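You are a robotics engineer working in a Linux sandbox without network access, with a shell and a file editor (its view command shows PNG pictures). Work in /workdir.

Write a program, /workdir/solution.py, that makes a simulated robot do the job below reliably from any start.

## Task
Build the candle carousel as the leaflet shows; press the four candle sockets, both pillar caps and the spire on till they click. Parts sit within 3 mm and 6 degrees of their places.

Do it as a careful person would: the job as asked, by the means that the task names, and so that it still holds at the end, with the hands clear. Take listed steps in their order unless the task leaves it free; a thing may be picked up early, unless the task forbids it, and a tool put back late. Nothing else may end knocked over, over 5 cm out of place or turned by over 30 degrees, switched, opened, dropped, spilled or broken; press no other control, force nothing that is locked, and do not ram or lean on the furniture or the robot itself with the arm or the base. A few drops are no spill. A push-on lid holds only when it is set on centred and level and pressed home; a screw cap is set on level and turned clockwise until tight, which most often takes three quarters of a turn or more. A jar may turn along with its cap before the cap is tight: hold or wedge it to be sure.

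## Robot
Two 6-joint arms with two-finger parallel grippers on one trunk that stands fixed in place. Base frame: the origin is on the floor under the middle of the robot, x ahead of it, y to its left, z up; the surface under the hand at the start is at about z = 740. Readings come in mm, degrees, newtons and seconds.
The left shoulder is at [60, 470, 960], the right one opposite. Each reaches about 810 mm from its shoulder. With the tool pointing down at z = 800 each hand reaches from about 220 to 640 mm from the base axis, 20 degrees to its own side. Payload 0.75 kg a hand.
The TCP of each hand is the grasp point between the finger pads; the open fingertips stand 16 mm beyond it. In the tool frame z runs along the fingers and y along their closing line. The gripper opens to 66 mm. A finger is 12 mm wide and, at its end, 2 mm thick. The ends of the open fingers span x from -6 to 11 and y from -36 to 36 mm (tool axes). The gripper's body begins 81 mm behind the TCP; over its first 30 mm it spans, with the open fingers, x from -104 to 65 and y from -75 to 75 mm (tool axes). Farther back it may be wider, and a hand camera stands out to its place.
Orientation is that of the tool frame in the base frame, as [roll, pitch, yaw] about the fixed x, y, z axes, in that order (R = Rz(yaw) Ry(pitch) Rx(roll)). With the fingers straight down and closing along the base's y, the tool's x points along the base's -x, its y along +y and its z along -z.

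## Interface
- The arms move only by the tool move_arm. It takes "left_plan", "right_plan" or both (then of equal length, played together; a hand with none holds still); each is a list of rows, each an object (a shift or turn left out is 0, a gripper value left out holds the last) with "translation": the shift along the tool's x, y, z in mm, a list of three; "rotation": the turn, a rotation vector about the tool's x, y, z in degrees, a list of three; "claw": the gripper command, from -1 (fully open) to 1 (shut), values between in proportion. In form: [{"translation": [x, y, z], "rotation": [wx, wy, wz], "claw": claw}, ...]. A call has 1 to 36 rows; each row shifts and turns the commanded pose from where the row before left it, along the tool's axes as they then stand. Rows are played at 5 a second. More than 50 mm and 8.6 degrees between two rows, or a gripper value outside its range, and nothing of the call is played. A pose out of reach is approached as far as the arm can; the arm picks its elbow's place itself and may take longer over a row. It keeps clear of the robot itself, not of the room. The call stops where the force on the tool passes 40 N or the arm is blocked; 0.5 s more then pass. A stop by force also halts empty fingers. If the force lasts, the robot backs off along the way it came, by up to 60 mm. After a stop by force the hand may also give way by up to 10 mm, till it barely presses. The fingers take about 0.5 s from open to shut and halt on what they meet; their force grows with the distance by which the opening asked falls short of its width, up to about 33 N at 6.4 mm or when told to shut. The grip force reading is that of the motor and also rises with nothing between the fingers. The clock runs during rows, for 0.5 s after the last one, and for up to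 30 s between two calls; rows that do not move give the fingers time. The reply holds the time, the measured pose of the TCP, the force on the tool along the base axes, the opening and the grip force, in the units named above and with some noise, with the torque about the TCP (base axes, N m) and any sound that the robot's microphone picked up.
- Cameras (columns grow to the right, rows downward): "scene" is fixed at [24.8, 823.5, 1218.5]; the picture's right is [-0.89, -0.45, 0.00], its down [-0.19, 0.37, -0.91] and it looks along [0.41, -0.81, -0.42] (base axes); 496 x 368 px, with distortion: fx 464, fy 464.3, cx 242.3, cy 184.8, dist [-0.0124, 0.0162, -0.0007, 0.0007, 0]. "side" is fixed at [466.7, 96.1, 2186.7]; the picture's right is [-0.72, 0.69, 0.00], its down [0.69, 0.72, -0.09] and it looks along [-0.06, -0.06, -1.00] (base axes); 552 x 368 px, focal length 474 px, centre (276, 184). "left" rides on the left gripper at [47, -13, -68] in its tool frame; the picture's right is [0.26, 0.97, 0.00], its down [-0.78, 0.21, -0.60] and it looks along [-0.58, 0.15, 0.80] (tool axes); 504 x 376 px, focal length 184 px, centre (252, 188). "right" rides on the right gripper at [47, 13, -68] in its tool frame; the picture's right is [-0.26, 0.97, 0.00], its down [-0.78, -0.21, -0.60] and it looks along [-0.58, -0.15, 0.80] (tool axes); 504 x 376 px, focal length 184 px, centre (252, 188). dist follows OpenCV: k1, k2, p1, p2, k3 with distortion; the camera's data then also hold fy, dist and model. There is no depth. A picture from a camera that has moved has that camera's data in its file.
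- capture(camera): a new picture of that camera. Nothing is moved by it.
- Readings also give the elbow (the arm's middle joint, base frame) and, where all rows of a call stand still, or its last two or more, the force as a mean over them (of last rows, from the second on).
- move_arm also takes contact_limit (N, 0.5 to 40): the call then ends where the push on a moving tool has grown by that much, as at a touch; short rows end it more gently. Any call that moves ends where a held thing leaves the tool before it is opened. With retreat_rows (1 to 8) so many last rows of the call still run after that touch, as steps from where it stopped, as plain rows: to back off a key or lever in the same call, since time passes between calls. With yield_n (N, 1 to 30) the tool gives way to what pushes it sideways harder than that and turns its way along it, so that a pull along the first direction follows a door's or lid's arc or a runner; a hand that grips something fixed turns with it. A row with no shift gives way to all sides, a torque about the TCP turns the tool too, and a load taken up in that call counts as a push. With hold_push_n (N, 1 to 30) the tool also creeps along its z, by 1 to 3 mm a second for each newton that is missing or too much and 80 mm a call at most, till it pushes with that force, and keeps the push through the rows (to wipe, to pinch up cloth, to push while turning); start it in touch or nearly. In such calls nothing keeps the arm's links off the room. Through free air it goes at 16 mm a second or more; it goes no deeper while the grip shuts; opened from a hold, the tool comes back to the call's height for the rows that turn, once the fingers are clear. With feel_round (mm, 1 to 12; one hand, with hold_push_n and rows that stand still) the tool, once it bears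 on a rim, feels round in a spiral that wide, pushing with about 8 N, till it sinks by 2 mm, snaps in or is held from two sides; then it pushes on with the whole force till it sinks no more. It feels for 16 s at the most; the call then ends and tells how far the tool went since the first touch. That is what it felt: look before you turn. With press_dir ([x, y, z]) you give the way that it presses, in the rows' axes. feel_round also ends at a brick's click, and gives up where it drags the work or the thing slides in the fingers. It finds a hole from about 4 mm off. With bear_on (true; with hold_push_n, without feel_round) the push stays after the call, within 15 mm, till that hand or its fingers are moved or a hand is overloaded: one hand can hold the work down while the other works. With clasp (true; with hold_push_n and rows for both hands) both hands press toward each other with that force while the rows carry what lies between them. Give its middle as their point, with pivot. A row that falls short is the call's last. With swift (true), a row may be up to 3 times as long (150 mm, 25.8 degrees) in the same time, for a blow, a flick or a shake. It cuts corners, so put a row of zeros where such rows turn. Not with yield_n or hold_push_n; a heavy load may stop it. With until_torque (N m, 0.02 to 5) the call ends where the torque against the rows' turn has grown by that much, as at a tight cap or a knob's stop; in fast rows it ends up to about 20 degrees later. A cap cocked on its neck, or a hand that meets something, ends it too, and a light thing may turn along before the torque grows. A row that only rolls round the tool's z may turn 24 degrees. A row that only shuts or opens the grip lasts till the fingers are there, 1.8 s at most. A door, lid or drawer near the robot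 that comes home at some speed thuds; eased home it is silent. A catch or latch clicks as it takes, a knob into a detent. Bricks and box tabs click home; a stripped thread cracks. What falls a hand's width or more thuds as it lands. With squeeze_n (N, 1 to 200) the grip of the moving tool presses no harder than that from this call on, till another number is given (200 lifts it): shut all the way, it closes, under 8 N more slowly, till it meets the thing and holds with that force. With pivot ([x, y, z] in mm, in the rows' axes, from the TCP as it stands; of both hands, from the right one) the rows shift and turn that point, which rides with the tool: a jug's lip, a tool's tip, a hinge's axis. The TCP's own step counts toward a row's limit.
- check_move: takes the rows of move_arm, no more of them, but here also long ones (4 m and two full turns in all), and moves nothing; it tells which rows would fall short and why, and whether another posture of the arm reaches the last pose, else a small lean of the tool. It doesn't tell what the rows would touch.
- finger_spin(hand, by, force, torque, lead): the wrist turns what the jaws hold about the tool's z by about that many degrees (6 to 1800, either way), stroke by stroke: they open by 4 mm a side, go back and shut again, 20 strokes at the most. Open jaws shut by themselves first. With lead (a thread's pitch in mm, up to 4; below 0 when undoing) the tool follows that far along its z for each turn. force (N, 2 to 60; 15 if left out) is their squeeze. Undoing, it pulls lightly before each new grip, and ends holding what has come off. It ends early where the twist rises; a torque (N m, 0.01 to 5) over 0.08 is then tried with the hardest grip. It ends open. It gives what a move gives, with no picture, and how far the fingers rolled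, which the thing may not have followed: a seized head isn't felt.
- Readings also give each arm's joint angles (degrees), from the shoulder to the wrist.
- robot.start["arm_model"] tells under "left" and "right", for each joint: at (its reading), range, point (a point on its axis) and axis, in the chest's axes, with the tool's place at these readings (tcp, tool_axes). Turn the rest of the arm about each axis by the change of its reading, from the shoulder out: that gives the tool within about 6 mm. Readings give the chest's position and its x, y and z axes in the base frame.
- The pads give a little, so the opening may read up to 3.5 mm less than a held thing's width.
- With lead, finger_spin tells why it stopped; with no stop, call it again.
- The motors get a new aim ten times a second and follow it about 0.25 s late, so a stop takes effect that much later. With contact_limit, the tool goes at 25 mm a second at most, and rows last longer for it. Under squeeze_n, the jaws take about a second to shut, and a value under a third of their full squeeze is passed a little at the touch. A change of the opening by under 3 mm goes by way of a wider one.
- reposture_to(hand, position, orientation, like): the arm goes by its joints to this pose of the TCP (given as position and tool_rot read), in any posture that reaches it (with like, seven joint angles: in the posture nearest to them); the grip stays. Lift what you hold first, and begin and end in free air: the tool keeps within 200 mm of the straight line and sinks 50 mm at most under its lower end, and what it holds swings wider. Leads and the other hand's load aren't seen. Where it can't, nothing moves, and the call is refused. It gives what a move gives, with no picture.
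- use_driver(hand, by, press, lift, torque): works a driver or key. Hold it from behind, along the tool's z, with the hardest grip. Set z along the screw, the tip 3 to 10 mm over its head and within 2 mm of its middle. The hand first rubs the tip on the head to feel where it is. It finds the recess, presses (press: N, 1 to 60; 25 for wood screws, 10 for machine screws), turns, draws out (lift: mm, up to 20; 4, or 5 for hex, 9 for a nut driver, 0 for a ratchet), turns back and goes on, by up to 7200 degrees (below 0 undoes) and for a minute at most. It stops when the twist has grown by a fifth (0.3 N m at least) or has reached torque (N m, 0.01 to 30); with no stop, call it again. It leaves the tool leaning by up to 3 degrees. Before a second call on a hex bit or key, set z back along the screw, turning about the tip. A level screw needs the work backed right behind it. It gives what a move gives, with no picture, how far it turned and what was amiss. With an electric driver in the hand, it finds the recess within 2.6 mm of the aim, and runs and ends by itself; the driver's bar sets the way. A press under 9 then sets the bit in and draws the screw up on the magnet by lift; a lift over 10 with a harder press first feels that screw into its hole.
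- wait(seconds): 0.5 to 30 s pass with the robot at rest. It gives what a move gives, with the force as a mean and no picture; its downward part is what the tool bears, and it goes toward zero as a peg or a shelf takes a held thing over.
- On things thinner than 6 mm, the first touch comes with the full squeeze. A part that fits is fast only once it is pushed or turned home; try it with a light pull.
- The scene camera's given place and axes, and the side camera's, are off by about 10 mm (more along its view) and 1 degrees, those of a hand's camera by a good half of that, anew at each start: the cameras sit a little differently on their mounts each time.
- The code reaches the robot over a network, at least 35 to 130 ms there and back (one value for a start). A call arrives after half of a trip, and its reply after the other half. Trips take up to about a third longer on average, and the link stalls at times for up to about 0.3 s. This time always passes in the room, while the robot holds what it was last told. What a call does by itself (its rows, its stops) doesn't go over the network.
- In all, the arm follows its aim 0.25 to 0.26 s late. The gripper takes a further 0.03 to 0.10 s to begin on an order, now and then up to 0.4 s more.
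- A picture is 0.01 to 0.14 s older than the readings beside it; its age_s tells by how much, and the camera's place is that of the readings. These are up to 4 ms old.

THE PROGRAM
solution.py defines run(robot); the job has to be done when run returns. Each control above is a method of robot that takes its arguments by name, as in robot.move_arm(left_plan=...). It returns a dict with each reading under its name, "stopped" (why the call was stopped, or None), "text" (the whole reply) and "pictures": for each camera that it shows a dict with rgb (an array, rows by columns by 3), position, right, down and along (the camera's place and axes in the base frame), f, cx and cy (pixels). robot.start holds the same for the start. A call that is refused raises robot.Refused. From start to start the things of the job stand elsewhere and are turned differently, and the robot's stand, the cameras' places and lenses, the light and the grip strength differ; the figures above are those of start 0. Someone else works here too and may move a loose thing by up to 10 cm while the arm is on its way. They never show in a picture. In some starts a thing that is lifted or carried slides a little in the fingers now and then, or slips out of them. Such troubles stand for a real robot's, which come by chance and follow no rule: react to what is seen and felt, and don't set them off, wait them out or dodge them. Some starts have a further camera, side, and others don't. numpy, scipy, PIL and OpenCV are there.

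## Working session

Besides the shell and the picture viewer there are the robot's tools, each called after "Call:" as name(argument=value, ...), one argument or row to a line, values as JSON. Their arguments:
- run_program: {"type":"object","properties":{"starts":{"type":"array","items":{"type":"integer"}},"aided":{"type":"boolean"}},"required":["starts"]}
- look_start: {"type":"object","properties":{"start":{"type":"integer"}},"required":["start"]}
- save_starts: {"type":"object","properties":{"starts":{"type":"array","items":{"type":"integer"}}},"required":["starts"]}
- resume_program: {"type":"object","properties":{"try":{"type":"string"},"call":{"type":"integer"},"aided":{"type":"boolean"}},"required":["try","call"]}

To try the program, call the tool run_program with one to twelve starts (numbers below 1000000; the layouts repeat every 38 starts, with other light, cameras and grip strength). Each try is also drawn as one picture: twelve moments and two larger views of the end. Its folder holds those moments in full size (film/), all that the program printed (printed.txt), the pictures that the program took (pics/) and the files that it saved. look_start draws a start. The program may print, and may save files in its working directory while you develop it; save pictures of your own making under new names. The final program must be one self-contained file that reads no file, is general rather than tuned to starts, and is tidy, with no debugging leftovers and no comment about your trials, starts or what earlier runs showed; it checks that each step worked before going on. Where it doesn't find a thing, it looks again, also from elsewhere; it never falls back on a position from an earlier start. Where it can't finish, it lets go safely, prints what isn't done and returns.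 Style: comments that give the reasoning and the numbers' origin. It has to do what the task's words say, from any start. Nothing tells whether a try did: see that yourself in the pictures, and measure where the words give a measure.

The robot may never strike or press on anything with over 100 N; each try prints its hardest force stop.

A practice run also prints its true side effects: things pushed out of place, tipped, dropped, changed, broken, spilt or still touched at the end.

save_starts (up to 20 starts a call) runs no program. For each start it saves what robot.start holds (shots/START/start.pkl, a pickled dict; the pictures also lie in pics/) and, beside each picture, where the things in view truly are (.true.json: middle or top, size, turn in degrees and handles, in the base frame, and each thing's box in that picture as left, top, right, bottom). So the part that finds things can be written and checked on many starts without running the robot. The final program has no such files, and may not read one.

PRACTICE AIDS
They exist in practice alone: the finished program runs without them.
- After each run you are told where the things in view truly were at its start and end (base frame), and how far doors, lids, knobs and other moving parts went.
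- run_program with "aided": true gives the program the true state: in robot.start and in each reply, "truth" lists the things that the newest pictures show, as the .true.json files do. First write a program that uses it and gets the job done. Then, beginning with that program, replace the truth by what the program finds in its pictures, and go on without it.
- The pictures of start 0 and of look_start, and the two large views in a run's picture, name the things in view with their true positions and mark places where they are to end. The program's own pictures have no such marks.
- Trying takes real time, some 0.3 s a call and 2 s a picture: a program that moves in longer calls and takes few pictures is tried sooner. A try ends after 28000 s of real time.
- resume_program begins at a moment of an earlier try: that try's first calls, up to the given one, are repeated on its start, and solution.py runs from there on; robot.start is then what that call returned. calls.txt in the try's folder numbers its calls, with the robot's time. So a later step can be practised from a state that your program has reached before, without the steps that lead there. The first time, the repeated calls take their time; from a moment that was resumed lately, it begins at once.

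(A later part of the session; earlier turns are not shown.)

```bash
cd /workdir && cat src/p9_job.py; cat dev/mk.sh dev/trace.py dev/tail.py dev/ed.py
```

```text
# ---------------------------------------------------------------------------
# The job.
# ---------------------------------------------------------------------------
HAND_OVER_COST = 4.0  # what a further take and put counts against an awkward direct move
PATIENCE = 7          # so many setbacks in a row, with no part built in between, end the job

Move = collections.namedtuple("Move", "cost arm part hand seat")


def costs_of(ways):
    return np.array([cost for cost, _ in ways])


def ghost_carousel(pose):
    """The carousel's tall parts as they will stand on a base at this pose."""
    return ([Thing(BASE, pose), Thing(TURNTABLE, pose @ lift(17.0)), Thing(BAR, pose @ lift(135.0))]
            + [Thing(PILLAR, pose @ shift(hole - 13 * UP)) for hole in PILLAR_HOLES]
            + [Thing(CANDLE, pose @ shift(hole + 3 * UP)) for hole in SOCKET_HOLES])


class Builder(Handler):
    def __init__(self, robot):
        super().__init__(robot)
        self.missing = []  # parts that are being looked for
        self.prepared = False

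    def costs_to_take(self, arm, part, things=None):
        """Per grasp of a part, what it costs this arm to take it so from among the things."""
        costs, hands = zip(*grasps(part))
        return costs + costs_of(self.ways_to_take(arm, part, hands, things))

    def least_cost_to_take(self, part, things=None):
        return min(self.costs_to_take(arm, part, things).min() for arm in self.arms)

    def cheapest_move(self, parts, seats, ghosts=()):
        """The easiest way to bring one of some like parts to one of the seats."""
        moves, hands = [Move(np.inf, None, None, None, None)], np.array([hand for _, hand in grasps(parts[0])])
        for arm in self.arms:
            takes = np.array([self.costs_to_take(arm, part) for part in parts])
            usable = takes.min(0) < np.inf
            for seat in seats if usable.any() else ():
                puts = self.ways(arm, parts[0].shape, seat.poses(), hands[usable], seat.rises(), [*self.things, *ghosts])
                totals = takes[:, usable] + costs_of(puts)
                index, grasp = np.unravel_index(totals.argmin(), totals.shape)
                moves.append(Move(totals.min(), arm, parts[index], hands[usable][grasp], seat))
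        return min(moves, key=lambda move: move.cost)

    def table_spots(self, shape, costs, ghosts=(), count=8):
        """Seats on free table top, where a map of costs over GRID is lowest."""
        room = cv2.distanceTransform((~taken_by([*self.things, *ghosts]) & (self.depth > 0)).astype(np.uint8),
                                     cv2.DIST_L2, 5) * CELL
        half, seats = int(shape.radius / CELL) + 2, []
        for yaw in np.arange(0, 180, 45) * DEG if shape is BAR else [None]:
            gaps = cv2.erode(room, footprint(carry(turn(2, yaw or 0), shape.skin), -half * CELL, (2 * half + 1,) * 2))
            totals = np.where(gaps > 22, costs + (45 / gaps.clip(1, 70)) ** 2, np.inf)
            for _ in range(count if yaw is None else count // 2):
                spot = GRID.reshape(-1, 3)[totals.argmin()]
                if totals.min() < np.inf:
                    seats.append(Seat([], spot, 0, yaw))
                totals[norm(GRID - spot) < 50] = np.inf
        return seats

    def reaches(self):
        """Per arm, a map over GRID of the distance from its shoulder."""
        return np.array([norm((GRID - shoulder(arm.side))[..., :2]) for arm in self.arms])

    def set_aside(self, part, ghosts):
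        """Moves a loose part to an easy spot among the others, clear of the carousel's ghosts."""
        costs = ((self.reaches().min(0) - 430) / 110) ** 2 + norm(GRID - origin(part.pose)) / 300
        costs += part.shape.height / 60 * (200 / norm(GRID - ghosts[0].middle)) ** 2
        costs[abs(GRID[..., 1]) > 480] = np.inf  # other people's things lie out there
        spots = self.table_spots(part.shape, costs, ghosts)
        move = self.cheapest_move([part], spots, ghosts)
        if move.arm is None:
            raise Trouble(f"the {part.shape.name} cannot be moved out of the way")
        TRACE("ASIDE", part.shape.name, move.arm.side, "cost", move.cost, origin(part.pose), move.seat.mouth)
        self.carry_out(move)

    def uncover(self, part):
        """Sets aside one of the other parts that keep both hands from this one."""
        left = list(self.things)
        for other in sorted(left, key=lambda other: norm(other.middle - part.middle))[1:]:
            if other.shape in HANDLING and other.shape is not TURNTABLE and not other.built:
                left.remove(other)
                if self.least_cost_to_take(part, left) < np.inf:
                    nearer = min(map(shoulder, SIDES), key=lambda place: norm(place - part.middle))
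                    lane = [Thing(BASE, on_table(shift(spot))) for spot in np.linspace(nearer, part.middle, 8)]
                    return self.set_aside(other, ghost_carousel(self.base.pose) + lane)
        raise Trouble(f"a {part.shape.name} is out of reach")

    def choose_station(self):
        """Where to build: near both shoulders, on the table, past the racks and past few parts."""
        start = origin(self.base.pose)
        spots = GRID[::2, ::2][(self.depth[::2, ::2] > 115) & (abs(GRID[::2, ::2, 1]) < 150)]
        spots = np.r_[[start], spots[spots[:, 0] < start[0]]]
        farther = np.maximum(*(norm((spots - shoulder(side))[:, :2]) for side in SIDES))
        lengths = norm(spots - start)
        costs = ((farther - 570).clip(0) / 30) ** 2 + lengths / 200 + (lengths > 0)
        swept = {}
        for thing in self.things:
            if thing is not self.base and not thing.support:
                rim = (thing.skin - start)[:, :2]
                along = (unit(spots - start)[:, :2] @ rim.T).clip(0, lengths[:, None])
                gaps = norm(rim - along[..., None] * unit(spots - start)[:, None, :2]).min(1) - BASE.radius
                swept[thing] = gaps < min(20, gaps[0] - 4)
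                costs += np.where(swept[thing], np.inf if thing.shape in STOCK else 1.5, 0)
        best = costs.argmin()
        return spots[best], [thing for thing in swept if swept[thing][best]]

    def prepare(self):
        """Draws the base to where both hands reach all of it, after moving parts out of the way.

        In the way is also a part that the growing carousel would keep the hands from.
        """
        station, parts = self.choose_station()
        TRACE("STATION", origin(self.base.pose), station, yaw_of(self.base.pose) / DEG)
        ghosts = ghost_carousel(standing(station, yaw_of(self.base.pose)))
        for part in self.things:
            if part.shape in LOOSE_PARTS and part.shape is not BUSH and part not in parts:
                if self.least_cost_to_take(part, self.things + ghosts) > self.least_cost_to_take(part) + HAND_OVER_COST:
                    parts.append(part)
        ghosts += [Thing(BASE, shift(spot)) for spot in np.linspace(origin(self.base.pose), station, 5)]
        for part in sorted(parts, key=lambda part: -part.shape.height):
            self.set_aside(part, ghosts)
        if norm(station - origin(self.base.pose)) > 15:
            self.draw_base(station)

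    def draw_base(self, station):
        """Slides the base over the table with the shut fingers in its middle hole."""
        def plan(arm):
            hands = np.concatenate([hand_attitude(np.arange(0, 360, 10) * DEG, tilt) for tilt in TILTS])
            start = Space(arm.side, 0, [thing for thing in self.things if thing is not self.base])
            later = Space(arm.side, 0, [thing for thing in self.things if carrier_of(thing) is not self.base])
            way = station - origin(self.base.pose)
            return start.best(shift(carry(self.base.pose, 20 * UP)) @ hands @ shift(-tips), 3 * hands[:, 2, 2], (0, 25),
                              judge=lambda pose: sum(later.best(shift([k * way]) @ pose)[0] for k in (0.3, 0.6, 1)))

        tips = np.array([5.0, 0.0, 14.0])
        arm = min(self.arms, key=lambda arm: plan(arm)[0])
        pose = plan(arm)[1]
        if pose is None:
            return  # it is then built where it stands
        self.rest(self.other(arm))
        self.inspect(arm, self.base, pose)
        arm.set_opening(0)
        self.travel(arm, shift(carry(self.base.pose, 27 * UP) - carry(pose, tips)) @ pose, 12)
        if not self.measure(self.base, [self.picture(arm)], 6):
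            raise Lost(self.base)
        arm.grip, hole = shift(tips), carry(self.base.pose, BASE.height * UP)
        arm.settle(tips, hole + 5 * UP, 2)
        if self.lower(arm, hole, 6) < 3:
            raise Lost(self.base)
        # In short legs, as the hand climbs under the load. The fingers have 5 mm of play in the hole.
        start, way = lift(-2.0) @ arm.pose, (station - origin(self.base.pose)) * [1, 1, 0]
        ends = shift(np.linspace(0 * way, way + 12 * unit(way), int(norm(way) / 30) + 3)) @ start
        climb = 0.0
        for before, after in zip(ends, ends[1:]):
            arm.follow(arm.line_to(lift(-climb) @ after, 5, lift(-climb) @ before))
            climb = np.clip(climb + origin(arm.pose - start)[2] - 2.5, 0, 8)
            TRACE("  leg", origin(arm.pose - after), climb, arm.force)
        self.relocate(self.base, shift((origin(arm.pose - start) - 5 * unit(way)) * [1, 1, 0]) @ self.base.pose)
        arm.relax()
        self.rise(arm, 30)
        self.inspect(arm, self.base, arm.pose)
        TRACE("DRAWN", origin(self.base.pose), yaw_of(self.base.pose) / DEG)

    def occupants(self, seat):
        return [part for part in self.things if seat == part.seat]

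    def shared_spots(self, shape):
        """Free spots on the table, as far as may be within the reach of both arms."""
        return self.table_spots(shape, ((self.reaches().max(0) - 500).clip(0) / 100) ** 2)

    def easy_spots(self, shape, arm, count):
        """Free spots on the table at which an arm can hold its hand in most ways."""
        costs = ((self.reaches()[self.arms.index(arm)] - 430) / 60) ** 2
        return self.table_spots(shape, np.where(abs(GRID[..., 1]) < 480, costs, np.inf), count=count)

    def waysides(self, part):
        """Seats in which a part can stay while it changes hands or grasps."""
        shape, seats = part.shape, []
        if shape is CANDLE:
            seats = [Seat([socket], SOCKET.height * UP, HANDLING[shape].depth) for socket in self.built(SOCKET)]
        elif shape in (SOCKET, PILLAR):
            seats = [Seat([self.base], hole, HANDLING[shape].depth) for hole in PILLAR_HOLES]
        elif shape in LOOSE_PARTS:
            seats = self.shared_spots(shape)
        for arm in self.arms if has_fallen(part) else ():
            height = origin(part.pose)[2] - part.skin[:, 2].min()
            for spot in self.easy_spots(shape, arm, 2):
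                seats += [spot] * (shape is not TURNTABLE)
                # It may also be laid down anew, turned so that the hand can come at it from its top.
                for yaw in bearing(shoulder(arm.side) - spot.mouth) + np.array([-70, 0, 70]) * DEG:
                    foot = spot.mouth + height * UP - shape.middle[2] * heading(yaw)
                    seats.append(Seat([], foot, 0, yaw, lean(part.pose)))
        return [seat for seat in seats if not self.occupants(seat)]

    def first_leg(self, parts, seat, direct):
        """The first of two moves that bring a part to a seat, if they are easier than the direct one."""
        shape, limit, chosen = parts[0].shape, direct.cost, direct
        for wayside in self.waysides(parts[0]):
            if norm(wayside.mouth - seat.mouth) > 10:
                onward = self.cheapest_move([Thing(shape, wayside.poses()[0])], [seat]).cost
                if has_fallen(parts[0]):  # standing it up or turning it is a gain even if more moves must follow
                    onward = min(onward, 60 if wayside.tip else 15)
                if HAND_OVER_COST + onward < limit:
                    move = self.cheapest_move(parts, [wayside])
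                    if HAND_OVER_COST + onward + move.cost < limit:
                        limit, chosen = HAND_OVER_COST + onward + move.cost, move
        return chosen

    def turn_table(self, turntable, angle):
        """Turns the turntable by its spindle, as far toward an angle as one stroke goes; false if none does."""
        steps, strokes = max(round(abs(angle) / (10 * DEG)), 1), []
        for arm in self.arms:
            space = Space(arm.side, HANDLING[TURNTABLE].width + FINGER_ROOM,
                          [thing for thing in self.things if thing is not turntable])
            for _, hand in grasps(turntable):
                poses = (like_poses(turntable) @ hand)[::1 if angle > 0 else -1]
                costs = np.array([space.best(pose[None], rise=(0, 30))[0] for pose in poses] * 2)
                strokes += [(costs[i:i + n + 1].max() + 0.4 * (steps - n), arm, poses[i], n)
                            for i in range(len(poses)) for n in range(1, min(steps, 12) + 1)]
        cost, arm, pose, steps = min(strokes, key=lambda stroke: stroke[0])
        TRACE("TURN", angle / DEG, cost, arm.side, steps)
        if cost == np.inf:
            return False
        self.rest(self.other(arm))
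        hand = inverse(turntable.pose) @ pose
        view = self.inspect(arm, turntable, pose)
        self.grab(arm, turntable, turntable.pose @ hand, view)
        shares = (1 - np.cos(np.linspace(0, np.pi, 3 * steps + 3)[1:])) / 2
        turns = turntable.pose @ turn(2, np.sign(angle) * steps * 10 * DEG * shares) @ inverse(turntable.pose)
        arm.follow(backward(arm.side, turns @ arm.pose))
        self.relocate(turntable, turns[-1] @ turntable.pose)
        self.let_go(arm, TURNTABLE)
        return True

    def advance(self, shape, seats):
        """Makes one move toward filling one of the seats."""
        parts = [thing for thing in self.things if thing.shape is shape and not thing.built]
        # The seat farthest from the parts' own arm comes first, while the near ones are still free.
        side = min(SIDES, key=lambda side: sum(norm(part.middle - shoulder(side)) for part in parts))
        seats = sorted(seats, key=lambda seat: -norm(seat.mouth - shoulder(side)))
        choice = ([seat for seat in seats if self.occupants(seat)][:1] or seats) if shape is TREE else seats[:1]
        parts = self.occupants(choice[0]) or [part for part in parts if has_fallen(part)][:1] or parts
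        move = self.cheapest_move(parts, choice)
        if move.arm is None and min(map(self.least_cost_to_take, parts)) == np.inf:
            self.uncover(parts[0])
            return
        if shape is TREE and move.cost > 5:
            turntable = seats[0].hosts[0]
            angle = wrap(bearing(shoulder(side) - turntable.middle) - bearing(choice[-1].mouth - turntable.middle))
            if abs(angle) > 25 * DEG and self.turn_table(turntable, angle):
                return
        if move.cost > HAND_OVER_COST + 2:
< truncated lines 257-276 >
...n its seat. False if it had to be stood on the table instead."""
        arm = move.arm
        self.take(arm, move.part, move.hand)
        for attempt in range(PATIENCE):
            seat = move.seat
            # A part that has swung far round in the fingers is better taken anew.
            if attempt > 2 or attempt and self.way_to_put(arm, seat)[0] > move.cost + 2 * HAND_OVER_COST:
                seat = self.parking_spot(arm) or seat
            try:
                self.put(arm, seat, clicks)
                return seat is move.seat
            except Trouble as trouble:
                if not arm.held:
                    raise
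                self.check_grip(arm)
                self.recover(trouble)
        raise GiveUp(f"the {move.part.shape.name} cannot be put down")

    def parking_spot(self, arm):
        """A spot on the table where the held part can stand, or None; the turntable would topple."""
        shape = arm.held.shape
        spots = [] if shape is TURNTABLE else self.easy_spots(shape, arm, 4) + self.shared_spots(shape)
        costs = [self.way_to_put(arm, spot)[0] for spot in spots]
        return spots[np.argmin(costs)] if min(costs, default=np.inf) < np.inf else None

    def built(self, shape):
        return [thing for thing in self.things if thing.shape is shape and thing.built]

    def leaflet(self):
        """The leaflet's steps 2 to 11, as a shape and the hosts and mouths of its places."""
        base = [self.base]
        yield SOCKET, [(base, hole) for hole in SOCKET_HOLES]
        yield BUSH, [(base, BASE.height * UP)]
        yield TURNTABLE, [(self.built(BUSH), BUSH.height * UP)]
        yield TREE, [(self.built(TURNTABLE), hole) for hole in TREE_HOLES]
        yield PILLAR, [(base, hole) for hole in PILLAR_HOLES]
        yield CANDLE, [([socket], SOCKET.height * UP) for socket in self.built(SOCKET)]
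        yield BAR, [(self.built(PILLAR), PILLAR.height * UP)]
        yield CAP, [([pillar], PILLAR.height * UP) for pillar in self.built(PILLAR)]
        yield FAN, [(self.built(TURNTABLE), TURNTABLE.height * UP)]
        # The spire goes on the spindle too, but the fan's hub shows the spindle's place better.
        yield SPIRE, [(self.built(FAN), HANDLING[FAN].depth * UP)]

    def open_step(self):
        """The shape and the unfilled seats of the first step that is not done, or None."""
        for shape, places in self.leaflet():
            seats = [Seat(hosts, mouth, HANDLING[shape].depth) for hosts, mouth in places]
            if shape is BAR:
                seats[0].entry = Seat(self.built(TURNTABLE), TURNTABLE.height * UP, 30, seats[0].yaw)
            seats = [seat for seat in seats if not any(part.built for part in self.occupants(seat))]
            if seats:
                return shape, seats
        return None

    def still_there(self, thing, views):
        """False where the views ought to show a thing, and do not."""
        near = best_views(thing, views, self.things)
        if sum(len(view.outline(thing, self.things, 3.5)[1]) for view in near) < 25:
            return True
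        return self.measure(thing, near, 5)

    def find_anew(self, shape, views):
        """The likeliest loose part of a shape, standing or fallen, on the table or on a carrier, or None."""
        carriers = taken_by([thing for thing in self.things if thing.shape in (BASE, *STOCK)])
        found = []
        for level, allowed in ((0.0, IN_REACH & (self.depth > 0)), (BASE.height, carriers)):
            for attitudes in [standing_attitudes(shape), *fallen_attitudes(shape)]:
                found += find(shape, lift(level) @ attitudes, views, self.things, allowed, 3)
        for score, thing in sorted(found, key=lambda pair: -pair[0]):
            TRACE("FOUND", shape.name, origin(thing.pose), lean(thing.pose) / DEG, score)
            if self.measure(thing, best_views(thing, views, self.things), 4):
                return thing
        return None

    def reconcile(self, views):
        """Brings the places of the things in line with some new views."""
        for carrier in [thing for thing in self.things if thing.shape in (BASE, *STOCK)]:
            if not self.still_there(carrier, views):
                found = find(carrier.shape, standing_attitudes(carrier.shape), views,
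                             [thing for thing in self.things if carrier_of(thing) is not carrier],
                             norm(GRID - origin(carrier.pose)) < 180, 2)
                for _, seen in found[:1]:
                    yaw = yaw_of(carrier.pose) + wrap(yaw_of(seen.pose) - yaw_of(carrier.pose), np.pi)
                    if carrier is self.base and norm(origin(seen.pose - carrier.pose)) > 20:
                        self.prepared = bool(self.built(BUSH))  # with its hole free, it can be drawn back
                    self.relocate(carrier, standing(origin(seen.pose), yaw))
                    self.measure_carrier(carrier, best_views(carrier, views, self.things))
        for part in list(self.things):
            loose = part.shape in HANDLING and not part.built and all(arm.held is not part for arm in self.arms)
            if loose and not self.still_there(part, views):
                self.things.remove(part)
                self.missing.append(part)
        for part in list(self.missing):
            near = best_views(part, views, self.things)
            found = part if part.support and near and self.measure(part, near, 8) else self.find_anew(part.shape, views)
            if found:
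                self.missing.remove(part)
                self.things.append(found)

    def withdraw(self):
        """Lifts both hands off whatever they are at, and sends the empty ones to their rest."""
        for arm in self.arms:
            if not arm.held and 3 < arm.opening < 25:
                arm.set_opening(arm.opening + FINGER_ROOM, 4)
            if self.space(arm, alone=True).clearance(arm.q[None])[0] < 12:
                arm.anchor()
                self.rise(arm, 25)
        for arm in sorted(self.arms, key=lambda arm: -arm.opening):  # one that only watched goes first
            if not arm.held:
                self.rest(arm)

    def recover(self, trouble):
        """Takes the hands back after a step went wrong, and looks for what is lost."""
        TRACE("TROUBLE", trouble)
        if isinstance(trouble, Lost) and trouble.thing not in self.things + self.missing:
            self.missing.append(trouble.thing)
        for _ in range(3):
            with contextlib.suppress(Trouble):
                self.withdraw()
                break
        if isinstance(trouble, Lost):
            views = []
            # First where it was, then farther and farther around: a round part may roll.
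            for offset in np.r_[np.zeros((2, 3)), ring(200, 0, 4)]:
                views += self.look_around((self.missing + [trouble.thing])[0].middle + offset)
                self.reconcile(views)
                if not self.missing:
                    return
            raise GiveUp("not to be found: " + ", ".join(part.shape.name for part in self.missing))

    def build(self):
        """Works through the leaflet till it is done or one step has failed too often."""
        setbacks = collections.Counter()
        while not self.things or self.open_step():
            done = sum(thing.built for thing in self.things)
            try:
                if not self.things:
                    self.get_bearings()
                if not self.prepared:
                    self.prepare()
                    self.prepared = True
                setbacks[done] += 0.5  # moves that build nothing must not go on for ever either
                if setbacks[done] > PATIENCE:
                    raise GiveUp("a step keeps going wrong")
                self.advance(*self.open_step())
            except Trouble as trouble:
                setbacks[done] += 1 if self.things else 3
                if setbacks[done] > PATIENCE:
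                    raise GiveUp(str(trouble)) from trouble
                self.recover(trouble)

    def clear_hands(self):
        """Sets down whatever a hand still holds and takes both hands away."""
        for arm in self.arms:
            with contextlib.suppress(Trouble):
                if arm.held:
                    self.put(arm, self.parking_spot(arm) or self.easy_spots(arm.held.shape, arm, 1)[0])
            with contextlib.suppress(Trouble):
                if arm.held:  # with no free spot in reach, it is set on whatever is below
                    self.lower(arm, np.r_[carry(arm.pose, origin(arm.grip))[:2], TABLE], 0)
                    self.let_go(arm, arm.held.shape)
        with contextlib.suppress(Trouble):
            self.withdraw()


def run(robot):
    builder = Builder(robot)
    try:
        builder.build()
    except (GiveUp, robot.Refused) as reason:
        counts = collections.Counter(LOOSE_PARTS) + collections.Counter(s for stock in STOCK.values() for s, _ in stock)
        left = counts - collections.Counter(thing.shape for thing in builder.things if thing.built)
        print(f"Not finished ({reason}). Still to be fitted:",
              ", ".join(f"{left[shape]} x {shape.name}" for shape in HANDLING if left[shape]))
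    builder.clear_hands()
#!/bin/bash
# dev/mk.sh [RUN CALL]: dev build; with RUN CALL the checkpoint is embedded for resume_program
cd /workdir; cat src/p0_head.py dev/trace.py $(LC_ALL=C ls src/p*.py | grep -v p0_) dev/tail.py > solution.py
if [ -n "$1" ]; then echo "_AT = $2; _STATE = '$(cat runs/$1/state_$2.txt)'" >> solution.py; fi
python -m py_compile solution.py
import pickle, time, traceback
_T = open("trace.txt", "w"); _L = open("log.pkl", "wb"); _N = [0]; _TRUTH = [[]]; _LAST = [None]
def _fmt(a):
    if isinstance(a, np.ndarray): return "[" + " ".join("%.1f" % x for x in a.ravel()) + "]"
    if isinstance(a, (float, np.floating)): return "%.2f" % a
    return str(a)
def TRACE(*a):
    _T.write(" ".join(_fmt(x) for x in a) + "\n"); _T.flush()
def SNAP(b, arm, reply):
    p = reply["pictures"][arm.side]; _TRUTH[0] = reply.get("truth") or []
    TRACE("  #%d" % _N[0], arm.side); _N[0] += 1
    pickle.dump(dict(h=arm.side, cam={k: p[k] for k in ("f", "cx", "cy")}, reading={a.side: a.reading for a in b.arms},
        w={a.side: a.opening for a in b.arms}, errors={a.side: a.errors for a in b.arms}, truth=reply.get("truth"),
        grip={a.side: a.held and (b.things.index(a.held), a.grip) for a in b.arms},
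        support=[b.things.index(t.support) if t.support in b.things else None for t in b.things], t=_LAST[0]["clock"],
        things=[(t.shape.name, t.pose) for t in b.things]), _L); _L.flush()

def TRUTH(part):
    c = [t for t in _TRUTH[0] if part.shape.name in t["name"]]
    if not c: return ""
    t = min(c, key=lambda t: np.abs(part.middle - t["centre"]).sum())
    return "truth %s z %s tilt %s" % (t["centre"][:2], t["foot_top_z"], t["tilt"])
cv2.setNumThreads(1)


import io, base64, zlib
_M = open("moves.pkl", "wb"); _CALLS = [0]
_play = Arm.play
def _logged(self, aims, openings=()):
    import sys
    before = self.aim, self.reading, self.bias.copy()
    try: _play(self, aims, openings)
    finally:
        f = sys._getframe(1)
        pickle.dump(dict(side=self.side, by=f.f_code.co_name, by2=f.f_back.f_code.co_name, before=before, aims=np.array(aims), reading=self.reading, way=self.way, call=_CALLS[0],
            errors=self.errors, t=_LAST[0]["clock"], w=self.opening, force=_LAST[0][self.side + "_force"], gf=_LAST[0][self.side + "_grip_force"], free=f.f_locals.get("free"), held=self.held and self.held.shape.name), _M); _M.flush()
Arm.play = _logged
class _Counting:
    def __init__(self, robot): self._r = robot
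    def __getattr__(self, name):
        a = getattr(self._r, name)
        if name in ("move_arm", "capture", "reposture_to", "wait", "check_move"):
            def call(**k):
                _CALLS[0] += 1
                try: r = a(**k)
                except self._r.Refused as e:
                    TRACE("REFUSED", _CALLS[0], name, str(e)[:300]); raise
                if name in ("move_arm", "reposture_to", "wait"):
                    _LAST[0] = {x: y for x, y in r.items() if x != "pictures"}
                    if r.get("heard"): TRACE("  HEARD", r["heard"], _CALLS[0])
                    if r.get("stopped"): TRACE("STOPPED", _CALLS[0], r["stopped"])
                    odd = [l for l in r.get("text", "").splitlines() if l.strip() and not re.match(r"(clock|left_|right_|chest|heard)", l)]
                    key = re.sub(r"[-\d.]+", "#", " | ".join(odd))
                    _SEEN[key] += 1
                    if _SEEN[key] < 4: TRACE("TEXT", _CALLS[0], name, " | ".join(odd)[:400])
                return r
            return call
        return a
_SEEN = collections.Counter()
class _P(pickle.Pickler):
    def persistent_id(self, o):
        if isinstance(o, Shape): return [k for k, v in globals().items() if v is o][0]
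        if isinstance(o, _Counting): return "_ROBOT"
        if isinstance(o, type) and o.__name__ in ("Builder", "Arm", "Thing", "Seat"): return o.__name__
        if isinstance(o, (Calibration, View)): return "_NONE"
class _U(pickle.Unpickler):
    def persistent_load(self, k): return globals()[k]
_NONE = None
def _checkpointed(method):
    def call(self, *a):
        f = io.BytesIO(); _P(f).dump(self)
        open("state_%d.txt" % _CALLS[0], "wb").write(base64.b64encode(zlib.compress(f.getvalue())))
        TRACE("STATE", _CALLS[0], "t", _LAST[0]["clock"], "real", time.time() - _T0, "cpu", time.process_time())
        return method(self, *a)
    return call
Builder.advance = _checkpointed(Builder.advance); Builder.prepare = _checkpointed(Builder.prepare)
_T0 = time.time(); _run = run; _init = Builder.__init__
def _resumed(self, robot):
    b = _U(io.BytesIO(zlib.decompress(base64.b64decode(_STATE)))).load(); _CALLS[0] = _AT
    _init(self, robot); vars(self).update(vars(b))
    for arm in self.arms: arm.read(robot.start)
def run(robot):
    global _ROBOT
    _ROBOT = robot = _Counting(robot); _LAST[0] = robot.start
    if "_STATE" in globals(): Builder.__init__ = _resumed
    try:
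        _run(robot)
        TRACE("END", _CALLS[0], "t", _LAST[0]["clock"], "real", time.time() - _T0, "cpu", time.process_time())
    except Exception:
        TRACE("".join(l for l in traceback.format_exc().splitlines(True) if not l.startswith("    ")))
        print(traceback.format_exc()[-100:])
def sub(f,a,b):
    f=[g for g in __import__('glob').glob('/workdir/src/*.py')+__import__('glob').glob('/workdir/dev/*.py') if f in g.split('/')[-1]][0]
    s=open(f).read(); assert s.count(a)==1,(f,a,s.count(a)); open(f,'w').write(s.replace(a,b))
def between(f,a,b,new):
    f=[g for g in __import__('glob').glob('/workdir/src/*.py') if f in g.split('/')[-1]][0]
    s=open(f).read(); assert s.count(a)==1,(f,a,s.count(a)); i=s.index(a); j=s.index(b,i+len(a)) if b else len(s); open(f,'w').write(s[:i]+new+s[j:])
```

```bash
cd /workdir && sed -n 254,280p src/p9_job.py; cat dev/lab.py dev/synth.py dev/dry.py dev/dryall.sh dev/sum.sh
```

```text
            if abs(angle) > 25 * DEG and self.turn_table(turntable, angle):
                return
        if move.cost > HAND_OVER_COST + 2:
            move = self.first_leg(parts, choice[-1], move)
        if move.arm is None:
            raise Trouble(f"no hand can bring a {shape.name} to its place")
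        final = any(move.seat is seat for seat in choice)
        clicks = final and HANDLING[shape].clicks
        TRACE("MOVE", shape.name, move.arm.side, "cost", move.cost, "tilt", round(180 - lean(move.hand) / DEG), origin(move.part.pose), move.seat.mouth, "final" if final else "relay")
        if not (self.carry_out(move, clicks) and final):
            return
        right = self.sits_right(move.arm, move.part)
        for _ in range(2):
            if clicks and not move.arm.clicked:
                self.press_again(move.arm, move.part)
                right = self.sits_right(move.arm, move.part)
        TRACE("PLACED", shape.name, origin(move.part.pose) - move.seat.home, lean(move.part.pose) / DEG, right, TRUTH(move.part))
        move.part.built = right or clicks and move.arm.clicked
        if not move.part.built:
            raise Lost(move.part)

    def carry_out(self, move, clicks=False):
        """Takes a part and puts it in its seat. False if it had to be stood on the table instead."""
        arm = move.arm
        self.take(arm, move.part, move.hand)
        for attempt in range(PATIENCE):
            seat = move.seat
"""offline helpers: from lab import *"""
import os; os.environ['OMP_NUM_THREADS']='1'; os.environ['OPENBLAS_NUM_THREADS']='1'
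import glob,pickle,sys,time
for _f in sorted(glob.glob('/workdir/src/p*.py')): exec(compile(open(_f).read(),_f,'exec'))
np.set_printoptions(precision=2,suppress=True,linewidth=200)
def TRACE(*a): print(*[('%.2f'%x if isinstance(x,float) else x) for x in a])
class FA:
    def __init__(s,side,errors=None): s.side=side; s.errors=np.zeros(12) if errors is None else errors; s.reading=np.array([0,0,90,0,90,0.])*DEG; s.opening=66; s.held=None; s.grip=None
    q=Arm.q; pose=Arm.pose; mirrored=Arm.mirrored
    clicked=False
    def read(s,r): Arm.read(s,r)
def arms0():
    return {'left':FA('left',np.r_[np.array([-0.551,0.133,0.039,0.532,-1.469,0.675])*DEG,-4.4,1.15,1.0,0,0,0]),
            'right':FA('right',np.r_[np.array([0.122,-0.026,0.591,-0.53,-0.914,1.23])*DEG,-.87,2.64,.73,np.array([-.52,-.36,.06])*DEG])}
def view_of(e,arms):
    for s,a in arms.items():
        if 'reading' in e: a.reading=e['reading'][s]; a.opening=e['w'][s]
        elif 'q' in e: a.reading=e['q'][s]-arms0()[s].errors[:6]; a.opening=e['w'][s]
        else: a.read(e['last'])
    return View(arms[e['h']],e['pics'][e['h']],list(arms.values()))
def draw(view,things,others=None,size=480,around=None,half=None,text=''):
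    P=[view.outline(t,others if others is not None else things) for t in things]
    U=[view.trace(t.pose,p[0])[0] for t,p in zip(things,P)]
    if around is None:
        u=U[0] if len(U[0]) else np.array([[0,0],[504,376]]); c=(u.min(0)+u.max(0))/2; h=half or np.ptp(u,axis=0).max()/2*1.15+6
    else: c=view.project(np.array(around,float)) if len(around)==3 else np.array(around,float); h=half
    s=size/(2*h); A=np.array([[-s,0,size/2+s*c[0]],[0,-s,size/2+s*c[1]]])
    im=cv2.warpAffine((255*(view.rgb[...,::-1]/255)**.75).astype(np.uint8),A,(size,size),flags=cv2.INTER_CUBIC)
    for k,u in enumerate(U):
        for x in u@A[:,:2].T+A[:,2]: cv2.circle(im,(int(x[0]*4),int(x[1]*4)),4,[(255,255,0),(255,0,255),(0,255,0),(255,80,0)][k%4],-1,cv2.LINE_AA,2)
    cv2.putText(im,text,(4,14),0,.45,(0,0,255)); return im
def sheet(ims,cols,out='/workdir/tmp/a.png'):
    ims=list(ims)
    while len(ims)%cols: ims.append(ims[0]*0)
    cv2.imwrite(out,np.vstack([np.hstack(ims[k:k+cols]) for k in range(0,len(ims),cols)]))
def fitshape(make,x0,groups,sig=3.,vd=(.4,.12),iters=4,reach=2,verbose=True):
    """groups: list of (thing, views, doubt6[, others]); returns params (last = edge bias px is printed only)"""
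    x=np.array(x0,float); n=len(x); init=[g[0].pose.copy() for g in groups]
    for it in range(iters):
        sh=make(*x); alt=[make(*(x+.25*e)) for e in np.eye(n)]
        H=np.diag(np.r_[np.ones(n)/np.square(sig),1e6]); g=H@np.r_[x0-x,0]; R=[]
        for (t,V,d,*O),p0 in zip(groups,init):
            O=O[0] if O else []
            t.shape=sh
            for v in V: v.recalibrate()
            fit({t:(p0,0*UP,d)},V,O,(reach+1,reach),vd); rows=[];res=[];W=[]
            for k,v in enumerate(V):
                s,w,_=v.outline(t,O,1.5)
                if len(w)<3: continue
                u,nn=v.trace(t.pose,s); off,cl=v.nearest_edges(u,nn,reach); J=np.zeros((len(u),n+7+6*len(V)))
                for j,a in enumerate(alt):
                    u2,n2=v.trace(t.pose,v.outline(Thing(a,t.pose),[],.4)[0])
                    D=((u[:,None]-u2)**2).sum(2)+30*(1-nn@n2.T); m=D.argmin(1); J[:,j]=((u2[m]-u)*(n2[m]+nn)/2).sum(1)/.25; cl=cl*(D.min(1)<1.5)
                P=carry(t.pose,s[0]); sl=((v.project(P+.01*np.eye(3)[:,None])-u)*nn).sum(2).T/.01; J[:,n]=1
                J[:,n+1:n+7]=np.c_[sl,np.cross(P-origin(t.pose),sl)]; J[:,n+7+6*k:n+13+6*k]=np.c_[sl,np.cross(P-origin(v.pose),sl)]
                rows.append(J);res.append(off);W.append(w*cl/(1+(off/(.4*reach))**2)**2/.36)
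            J=np.vstack(rows);r=np.concatenate(res);W=np.concatenate(W); R.append(r[W>.1])
            A=J.T@(J*W[:,None])+np.diag(np.r_[np.zeros(n+1),np.maximum(d,1e-5)**-2.,np.tile(np.repeat([vd[0],vd[1]*DEG],3),len(V))**-2.]); b=J.T@(W*r)
            S=np.linalg.solve(A[n+1:,n+1:],np.c_[A[n+1:,:n+1],b[n+1:]]); H+=A[:n+1,:n+1]-A[:n+1,n+1:]@S[:,:-1]; g+=b[:n+1]-A[:n+1,n+1:]@S[:,-1]
        x+=np.linalg.solve(H,g)[:n]; H2=H.copy(); H2[n,n]-=1e6-1
    if verbose: print(sh.name,x,'+-',np.sqrt(np.diag(inverse(H)))[:n],'mad %.3f'%np.median(abs(np.concatenate(R))),'bias %.2f'%np.linalg.solve(H2,g)[n])
    for g in groups: g[0].shape=make(*x)
    return x
SH={s.name:s for s in list(globals().values()) if isinstance(s,Shape)}
def load(run):
    d=glob.glob(f'/workdir/runs/{run}')[0]; f=open(d+'/log.pkl','rb'); L=[]
    try:
        while True: L.append(pickle.load(f))
    except EOFError: pass
    P=sorted([p for p in glob.glob(d+'/pics/*.png') if not os.path.basename(p).startswith('000_')],key=lambda p:int(os.path.basename(p).split('_')[0]))
    assert len(P)==len(L),(len(P),len(L))
    for e,p in zip(L,P): e['file']=p
    return L
def vw(e,arms=None):
    if arms is None: arms={s:FA(s,e['errors'][s]) for s in SIDES}
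    for s,a in arms.items(): a.reading=e['reading'][s]; a.opening=e['w'][s]
    return View(arms[e['h']],dict(e['cam'],rgb=cv2.imread(e['file'])[...,::-1]),list(arms.values()))
def things_of(e): return [Thing(SH[n],p) for n,p in e['things']]
def truth(start):
    import json
    return json.load(open(f'/workdir/shots/{start%38}/pics/000_scene.true.json'))['things']
def moves(run):
    f=open(glob.glob(f'/workdir/runs/{run}')[0]+'/moves.pkl','rb'); L=[]
    try:
        while True: L.append(pickle.load(f))
    except EOFError: return L
def plan_view(things,text='',s=.6):
    im=np.full((int(620*s),int(1200*s),3),255,np.uint8)
    for t in things:
        p=t.skin; u=np.c_[600-p[:,1],820-p[:,0]]*s
        cv2.polylines(im,[cv2.convexHull(u.astype(np.int32))],True,dict(red=(0,0,220),green=(0,140,0),brass=(0,160,200),wood=(80,130,170),dark=(20,40,80),white=(200,120,120))[t.shape.colours[0]],1)
    cv2.putText(im,text,(4,14),0,.5,(0,0,0)); im[-1]=0; im[:,-1]=0; return im
import sys; sys.path.insert(0,'/workdir/dev')
from lab import *
import json
for s in range(38):
    TT={}
    for f in glob.glob(f'/workdir/shots/{s}/pics/*.true.json'):
        for t in json.load(open(f))['things']: TT[t['name'],tuple(t['centre'])]=t
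    by=lambda n:[t for t in TT.values() if t['name']==n]
    P=lambda t:np.r_[t['centre'][:2],TABLE]
    try:
        b=by('carousel base')[0]; T=[Thing(BASE,standing(P(b),b['yaw']*DEG))]
        c=by('red candle'); assert len(c)==4
        rack=Thing(CANDLE_RACK,standing(np.mean([P(t) for t in c],0),c[0]['yaw']*DEG)@shift([0,-28,0]))
        t=by('turntable')[0]; r2=Thing(PILLAR_RACK,standing(P(t),t['yaw']*DEG)@shift([-60,0,0]))
        for r in rack,r2: T+=[r]+[Thing(sh,r.pose@sl,r) for sh,sl in STOCK[r.shape]]
        T[-1].pose=T[-1].pose@turn(2,30*DEG)
        for n,sh in (('spindle bush',BUSH),('wooden tree',TREE),('cross bar',BAR),('carousel fan',FAN)): T+=[Thing(sh,standing(P(t),t['yaw']*DEG)) for t in by(n)]
        for k,t in TT.items():
            if 'cap' in k[0]: T.append(Thing(CAP,standing(P(t))))
            if 'spire' in k[0]: T.append(Thing(SPIRE,standing(P(t))))
    except Exception as e: print(s,'bad',repr(e)); continue
    st=pickle.load(open(f'/workdir/shots/{s}/start.pkl','rb')); A={x:FA(x) for x in SIDES}
    for a in A.values(): a.read(st)
    depth=table_depth([View(A[x],st['pictures'][x],list(A.values())) for x in SIDES])
    rng=np.random.default_rng(s)
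    for sh,n in LOOSE_PARTS.items():
        while sum(t.shape is sh for t in T)<n:
            ok=(depth>30)&(cv2.dilate(taken_by(T).astype(np.uint8),np.ones((21,21)))==0)&(np.minimum(*(norm((GRID-shoulder(x))[...,:2]) for x in SIDES))<660)&(abs(GRID[...,1])<450)
            T.append(Thing(sh,shift(rng.choice(GRID[ok]))))
    print(s,'edge %.0f'%(GRID[0,165,0]-depth[0,165]),'minx %.0f'%min(t.skin[:,0].min() for t in T),end='; ')
    pickle.dump(([(t.shape.name,t.pose,T.index(t.support) if t.support else None) for t in T],depth),open(f'/workdir/tmp/inv_syn_{s}.pkl','wb'))
"""plan-only run of the whole job on the things found in a logged survey"""
import sys; sys.path.insert(0,'/workdir/dev')
import lab
from lab import *
OUT=[]
lab.TRUTH=lambda p:''
def tr(*a):
    if a[0]=='MOVE': OUT.append('%s%s%.0f%s'%(a[1].split()[-1][:3],a[2][0].upper(),a[4],'' if a[-1]=='final' else '~'))
    if a[0]=='ASIDE': OUT.append('aside:%s%.0f'%(a[1].split()[-1][:3],a[4]))
    if a[0]=='TURN': OUT.append('turn%d/%.0f'%(a[4]*10,a[1]))
    if a[0]=='STATION': OUT.append('(%.0f,%.0f)->(%.0f,%.0f) y%.0f'%(*a[1][:2],*a[2][:2],a[3]))
    if a[0]=='  travel' and a[4]<3: OUT.append('gap%.0f'%a[4])
    if a[0]=='  viewpoint' and (a[4]>2.5 or a[3]>290): OUT.append('view%.0f/%.1f'%(a[3],a[4]))
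    if VERB: print(*a)
VERB=os.environ.get('V'); lab.TRACE=tr
class DA(FA):
    line_to=Arm.line_to; rows=0; force=0
    def anchor(s): DA.rows+=4
    def relax(s): DA.rows+=5
    def follow(s,path):
        if joint_room(np.array(path)).min()<-6*DEG: OUT.append('limit%.0f'%(joint_room(np.array(path)).min()/DEG))
        s.reading=path[-1]-s.errors[:6]; DA.rows+=len(path)+4
    def set_opening(s,w,rows=1): s.opening=w or s.width; DA.rows+=5
    def inch(s,p,t,free=True): s.follow([backward(s.side,shift(t-carry(s.pose,p))@s.pose)]); return np.zeros(3)
    def settle(s,p,t,tol): return s.inch(p,t)
    def press(s,*a): pass
class Dry(Builder):
    def __init__(s,run):
        s.arms=[DA(x) for x in SIDES]; s.floor=TABLE; s.random=np.random.default_rng(0); s.run=run; s.missing=[]; s.prepared=False; s.things=[]
    def get_bearings(s):
        f=f'/workdir/tmp/inv_{s.run}.pkl'
        if not os.path.exists(f):
            L=load(s.run); L=[e for e in L if not e['things']]; A={x:FA(x,L[-1]['errors'][x]) for x in SIDES}; V=[vw(e,A) for e in L]
            s.base=find(BASE,standing_attitudes(BASE),V,[],IN_REACH,1)[0][1]
            T,m=s.inventory(V); print([x.name for x in m]) if m else 0
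            pickle.dump(([(t.shape.name,t.pose,T.index(t.support) if t.support else None) for t in T],s.depth),open(f,'wb'))
        R,s.depth=pickle.load(open(f,'rb')); s.things=[Thing(SH[n],p) for n,p,_ in R]; s.base=s.things[0]
        for t,r in zip(s.things,R): t.support=None if r[2] is None else s.things[r[2]]
        for a in s.arms: a.reading=backward(a.side,survey_pose(a.side,*SURVEY[0])); a.width=0
    def picture(s,a): return None
    def measure(s,part,*a,**k):
        for x in s.arms: x.width=HANDLING[part.shape].width if part.shape in HANDLING else 0
        return True
    def gauge(s,*a,**k): return 1
    def measure_carrier(s,*a): return True
    def sits_right(s,*a): return True
    def press_home(s,arm,mouth): return 8
    def recover(s,t): raise GiveUp(str(t))
    def lower(s,arm,mouth,depth): arm.inch(origin(arm.grip),mouth-depth*UP); arm.clicked=True; return depth
if __name__=='__main__':
  for run in sys.argv[1:]:
    OUT.clear(); t=time.time(); DA.rows=0
    try: d=Dry(run); d.build(); d.clear_hands()
    except (Trouble,GiveUp) as e: OUT.append('FAIL '+str(e))
    print(run[4:],' '.join(OUT),'| cpu %.0f rows %.0fs'%(time.time()-t,DA.rows/5),flush=True)
#!/bin/bash
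cd /workdir; ls tmp/inv_*.pkl | sed 's/.*inv_//; s/.pkl//' | xargs -P2 -n1 python dev/dry.py 2>&1
#!/bin/bash
# short summary of a run's trace
awk '/^MOVE|^ASIDE/{s=$0; sub(/ \[.*/,"",s); sub(/MOVE /,"",s); sub(/candle socket/,"socket",s); sub(/cost /,"",s); sub(/tilt /,"t",s); printf "\n%s", s; next} /lowered/{printf " L%.0f", $2; next} /^  press/{printf "p"; next} /gauge/{printf "."; next} /HEARD/{printf " %s", $2; next} /^  #/{n=$1; next} /^TROUBLE|^FOUND|^TURN|^STATION|^DRAWN|^STOPPED|^REFUSED|GiveUp|Error/{printf "\n  !%s %s", n, substr($0,1,130); next} /^PLACED/{s=$0; sub(/^[^[]*/,"",s); sub(/truth \[[^]]*\]/,"",s); sub(/ True /,"",s); gsub(/\.0[],]/,"",s); printf " %s %s", n, s}' /workdir/runs/$1/trace.txt; echo
```

```bash
cd /workdir && grep -n "candidate cross bar" runs/016_start*/trace.txt | head -50; ls tmp/inv_* | head -70
```

```text
runs/016_start101/trace.txt:78:    candidate cross bar [498.0 -217.5 738.1] 0.70 0.69 4
runs/016_start101/trace.txt:79:    candidate cross bar [460.5 -213.5 738.7] 0.45 0.30 4
runs/016_start101/trace.txt:80:    candidate cross bar [528.1 -649.5 739.9] 0.41 0.23 4
runs/016_start101/trace.txt:81:    candidate cross bar [648.1 -180.9 739.7] 0.37 0.53 4
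runs/016_start109/trace.txt:78:    candidate cross bar [444.9 -321.1 738.8] 0.80 0.67 4
runs/016_start109/trace.txt:79:    candidate cross bar [467.5 -265.8 738.6] 0.52 0.29 4
runs/016_start109/trace.txt:80:    candidate cross bar [433.5 -348.1 739.3] 0.52 0.34 4
runs/016_start109/trace.txt:81:    candidate cross bar [572.1 -289.4 739.5] 0.30 0.55 4
runs/016_start76/trace.txt:78:    candidate cross bar [379.0 -257.8 739.4] 0.76 0.66 4
runs/016_start76/trace.txt:79:    candidate cross bar [344.9 -194.2 739.4] 0.51 0.41 4
runs/016_start76/trace.txt:80:    candidate cross bar [398.5 -294.8 739.7] 0.48 0.30 4
runs/016_start76/trace.txt:81:    candidate cross bar [337.7 -177.6 739.9] 0.26 0.17 4
runs/016_start78/trace.txt:78:    candidate cross bar [425.7 -304.2 738.9] 0.80 0.67 4
runs/016_start78/trace.txt:79:    candidate cross bar [420.4 -332.5 739.1] 0.54 0.33 4
runs/016_start78/trace.txt:80:    candidate cross bar [438.6 -233.3 739.7] 0.52 0.38 4
runs/016_start78/trace.txt:81:    candidate cross bar [612.1 -367.0 741.0] 0.36 0.67 4
runs/016_start79/trace.txt:78:    candidate cross bar [321.0 -178.7 739.7] 0.73 0.71 4
runs/016_start79/trace.txt:79:    candidate cross bar [321.9 -142.7 739.1] 0.48 0.33 4
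runs/016_start79/trace.txt:80:    candidate cross bar [319.8 -212.4 739.6] 0.47 0.35 4
runs/016_start79/trace.txt:81:    candidate cross bar [324.5 -79.8 739.7] 0.27 0.17 4
runs/016_start81/trace.txt:78:    candidate cross bar [389.6 -50.8 739.1] 0.69 0.75 4
runs/016_start81/trace.txt:79:    candidate cross bar [393.0 -11.0 739.5] 0.48 0.33 4
runs/016_start81/trace.txt:80:    candidate cross bar [386.9 -83.1 739.3] 0.47 0.36 4
runs/016_start81/trace.txt:81:    candidate cross bar [397.4 40.0 739.4] 0.26 0.22 4
runs/016_start90/trace.txt:78:    candidate cross bar [372.5 -175.4 739.0] 0.75 0.75 4
runs/016_start90/trace.txt:79:    candidate cross bar [357.0 -208.5 739.7] 0.49 0.36 4
runs/016_start90/trace.txt:80:    candidate cross bar [402.9 -110.1 739.1] 0.42 0.50 4
runs/016_start90/trace.txt:81:    candidate cross bar [333.8 -257.1 739.6] 0.28 0.21 4
runs/016_start96/trace.txt:81:    candidate cross bar [428.9 -144.3 740.1] 0.75 0.74 4
runs/016_start96/trace.txt:82:    candidate cross bar [454.8 -118.7 740.1] 0.52 0.36 4
runs/016_start96/trace.txt:83:    candidate cross bar [377.5 -194.6 740.0] 0.49 0.42 4
runs/016_start96/trace.txt:84:    candidate cross bar [491.3 -655.7 739.9] 0.39 0.28 4
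tmp/inv_013_start3.pkl
tmp/inv_013_start7.pkl
tmp/inv_syn_0.pkl
tmp/inv_syn_1.pkl
tmp/inv_syn_10.pkl
tmp/inv_syn_11.pkl
tmp/inv_syn_12.pkl
tmp/inv_syn_13.pkl
tmp/inv_syn_14.pkl
tmp/inv_syn_15.pkl
tmp/inv_syn_16.pkl
tmp/inv_syn_17.pkl
tmp/inv_syn_18.pkl
tmp/inv_syn_19.pkl
tmp/inv_syn_2.pkl
tmp/inv_syn_20.pkl
tmp/inv_syn_21.pkl
tmp/inv_syn_22.pkl
tmp/inv_syn_23.pkl
tmp/inv_syn_24.pkl
tmp/inv_syn_25.pkl
tmp/inv_syn_26.pkl
tmp/inv_syn_27.pkl
tmp/inv_syn_28.pkl
tmp/inv_syn_29.pkl
tmp/inv_syn_3.pkl
tmp/inv_syn_30.pkl
tmp/inv_syn_31.pkl
tmp/inv_syn_32.pkl
tmp/inv_syn_33.pkl
tmp/inv_syn_34.pkl
tmp/inv_syn_35.pkl
tmp/inv_syn_36.pkl
tmp/inv_syn_37.pkl
tmp/inv_syn_4.pkl
tmp/inv_syn_5.pkl
tmp/inv_syn_6.pkl
tmp/inv_syn_7.pkl
tmp/inv_syn_8.pkl
tmp/inv_syn_9.pkl
```

```bash
cd /workdir && for n in "pillar cap" "spire" "bush" "tree" "fan"; do for r in 76 78 79 81 90 96 101 109; do echo -n "$n $r: "; grep "candidate $n" runs/016_start$r/trace.txt | head -6 | sed 's/.*\] //' | awk '{printf "(%s %s) ", $1,$2}'; echo; done; done
```

```text
pillar cap 76: (0.69 0.77) (0.64 0.69) (0.15 0.01) (0.14 0.04) (0.13 -0.00) 
pillar cap 78: (0.67 0.61) (0.63 0.55) 
pillar cap 79: (0.69 0.68) (0.61 0.73) (0.19 -0.00) (0.11 0.03) (0.10 0.00) 
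pillar cap 81: (0.62 0.66) (0.44 0.36) (0.19 0.11) (0.16 0.03) (0.16 0.06) 
pillar cap 90: (0.71 0.73) (0.63 0.70) (0.23 0.09) (0.19 0.01) (0.18 0.01) 
pillar cap 96: (0.55 0.51) (0.45 0.63) (0.15 0.05) (0.15 0.01) (0.13 -0.00) 
pillar cap 101: (0.70 0.73) (0.68 0.73) (0.20 0.13) (0.17 0.00) (0.13 0.00) 
pillar cap 109: (0.66 0.69) (0.57 0.67) (0.22 0.01) (0.16 0.01) (0.11 -0.00) 
spire 76: (0.34 0.45) (0.19 -0.00) (0.15 0.01) (0.10 0.00) 
spire 78: (0.52 0.39) (0.21 0.06) (0.09 0.04) 
spire 79: (0.41 0.43) (0.21 0.00) (0.09 0.03) 
spire 81: (0.20 0.05) (0.14 0.00) (0.14 0.25) 
spire 90: (0.42 0.43) (0.33 0.02) (0.08 -0.00) 
spire 96: (0.41 0.40) (0.25 0.05) 
spire 101: (0.50 0.49) (0.22 0.04) (0.11 0.05) 
spire 109: (0.48 0.51) (0.15 0.01) (0.12 -0.01) (0.10 0.00) 
bush 76: (0.64 0.54) (0.49 -0.00) (0.46 0.01) (0.43 0.15) 
bush 78: (0.59 0.55) (0.50 -0.00) (0.48 0.03) (0.48 0.04) 
bush 79: (0.63 0.22) (0.59 0.47) (0.50 0.03) (0.47 0.03) 
bush 81: (0.63 0.54) (0.48 0.34) (0.46 0.03) (0.43 0.01) 
bush 90: (0.61 0.43) (0.51 0.25) (0.48 0.18) (0.48 0.18) 
bush 96: (0.62 0.56) (0.50 0.02) (0.50 0.06) (0.50 0.07) 
bush 101: (0.58 0.46) (0.46 -0.03) (0.46 0.07) (0.46 0.03) 
bush 109: (0.70 0.59) (0.53 0.24) (0.51 0.05) (0.48 0.01) 
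tree 76: (0.73 0.64) (0.73 0.63) (0.72 0.58) (0.31 0.58) (0.31 0.56) (0.27 0.52) 
tree 78: (0.68 0.61) (0.66 0.62) (0.63 0.47) (0.21 0.02) (0.19 0.46) (0.19 0.04) 
tree 79: (0.74 0.66) (0.69 0.57) (0.61 0.65) (0.26 0.65) (0.26 0.53) (0.18 0.49) 
tree 81: (0.70 0.57) (0.70 0.61) (0.67 0.62) (0.24 0.62) (0.16 0.49) (0.11 0.61) 
tree 90: (0.71 0.66) (0.68 0.52) (0.68 0.57) (0.27 0.57) (0.19 0.46) (0.19 0.54) 
tree 96: (0.72 0.61) (0.70 0.63) (0.67 0.64) (0.30 0.61) (0.23 0.27) (0.21 0.55) 
tree 101: (0.74 0.69) (0.72 0.62) (0.68 0.55) (0.33 0.50) (0.27 0.61) (0.23 0.47) 
tree 109: (0.73 0.61) (0.71 0.65) (0.67 0.58) (0.29 0.64) (0.26 0.50) (0.25 0.58) 
fan 76: (0.53 0.60) (0.28 0.08) (0.25 0.04) (0.24 0.02) 
fan 78: (0.53 0.54) (0.31 0.04) (0.27 0.07) (0.23 0.06) 
fan 79: (0.51 0.64) (0.26 0.05) (0.24 0.10) (0.22 0.04) 
fan 81: (0.52 0.51) (0.28 0.07) (0.26 0.03) (0.21 0.09) 
fan 90: (0.54 0.61) (0.27 0.07) (0.24 0.09) (0.20 0.06) 
fan 96: (0.51 0.59) (0.50 0.12) (0.34 0.05) (0.31 0.09) 
fan 101: (0.52 0.10) (0.51 0.59) (0.35 0.07) (0.32 0.10) (0.49 0.62) (0.25 0.05) 
fan 109: (0.51 0.58) (0.33 0.03) (0.28 0.08) (0.20 0.09) 
```

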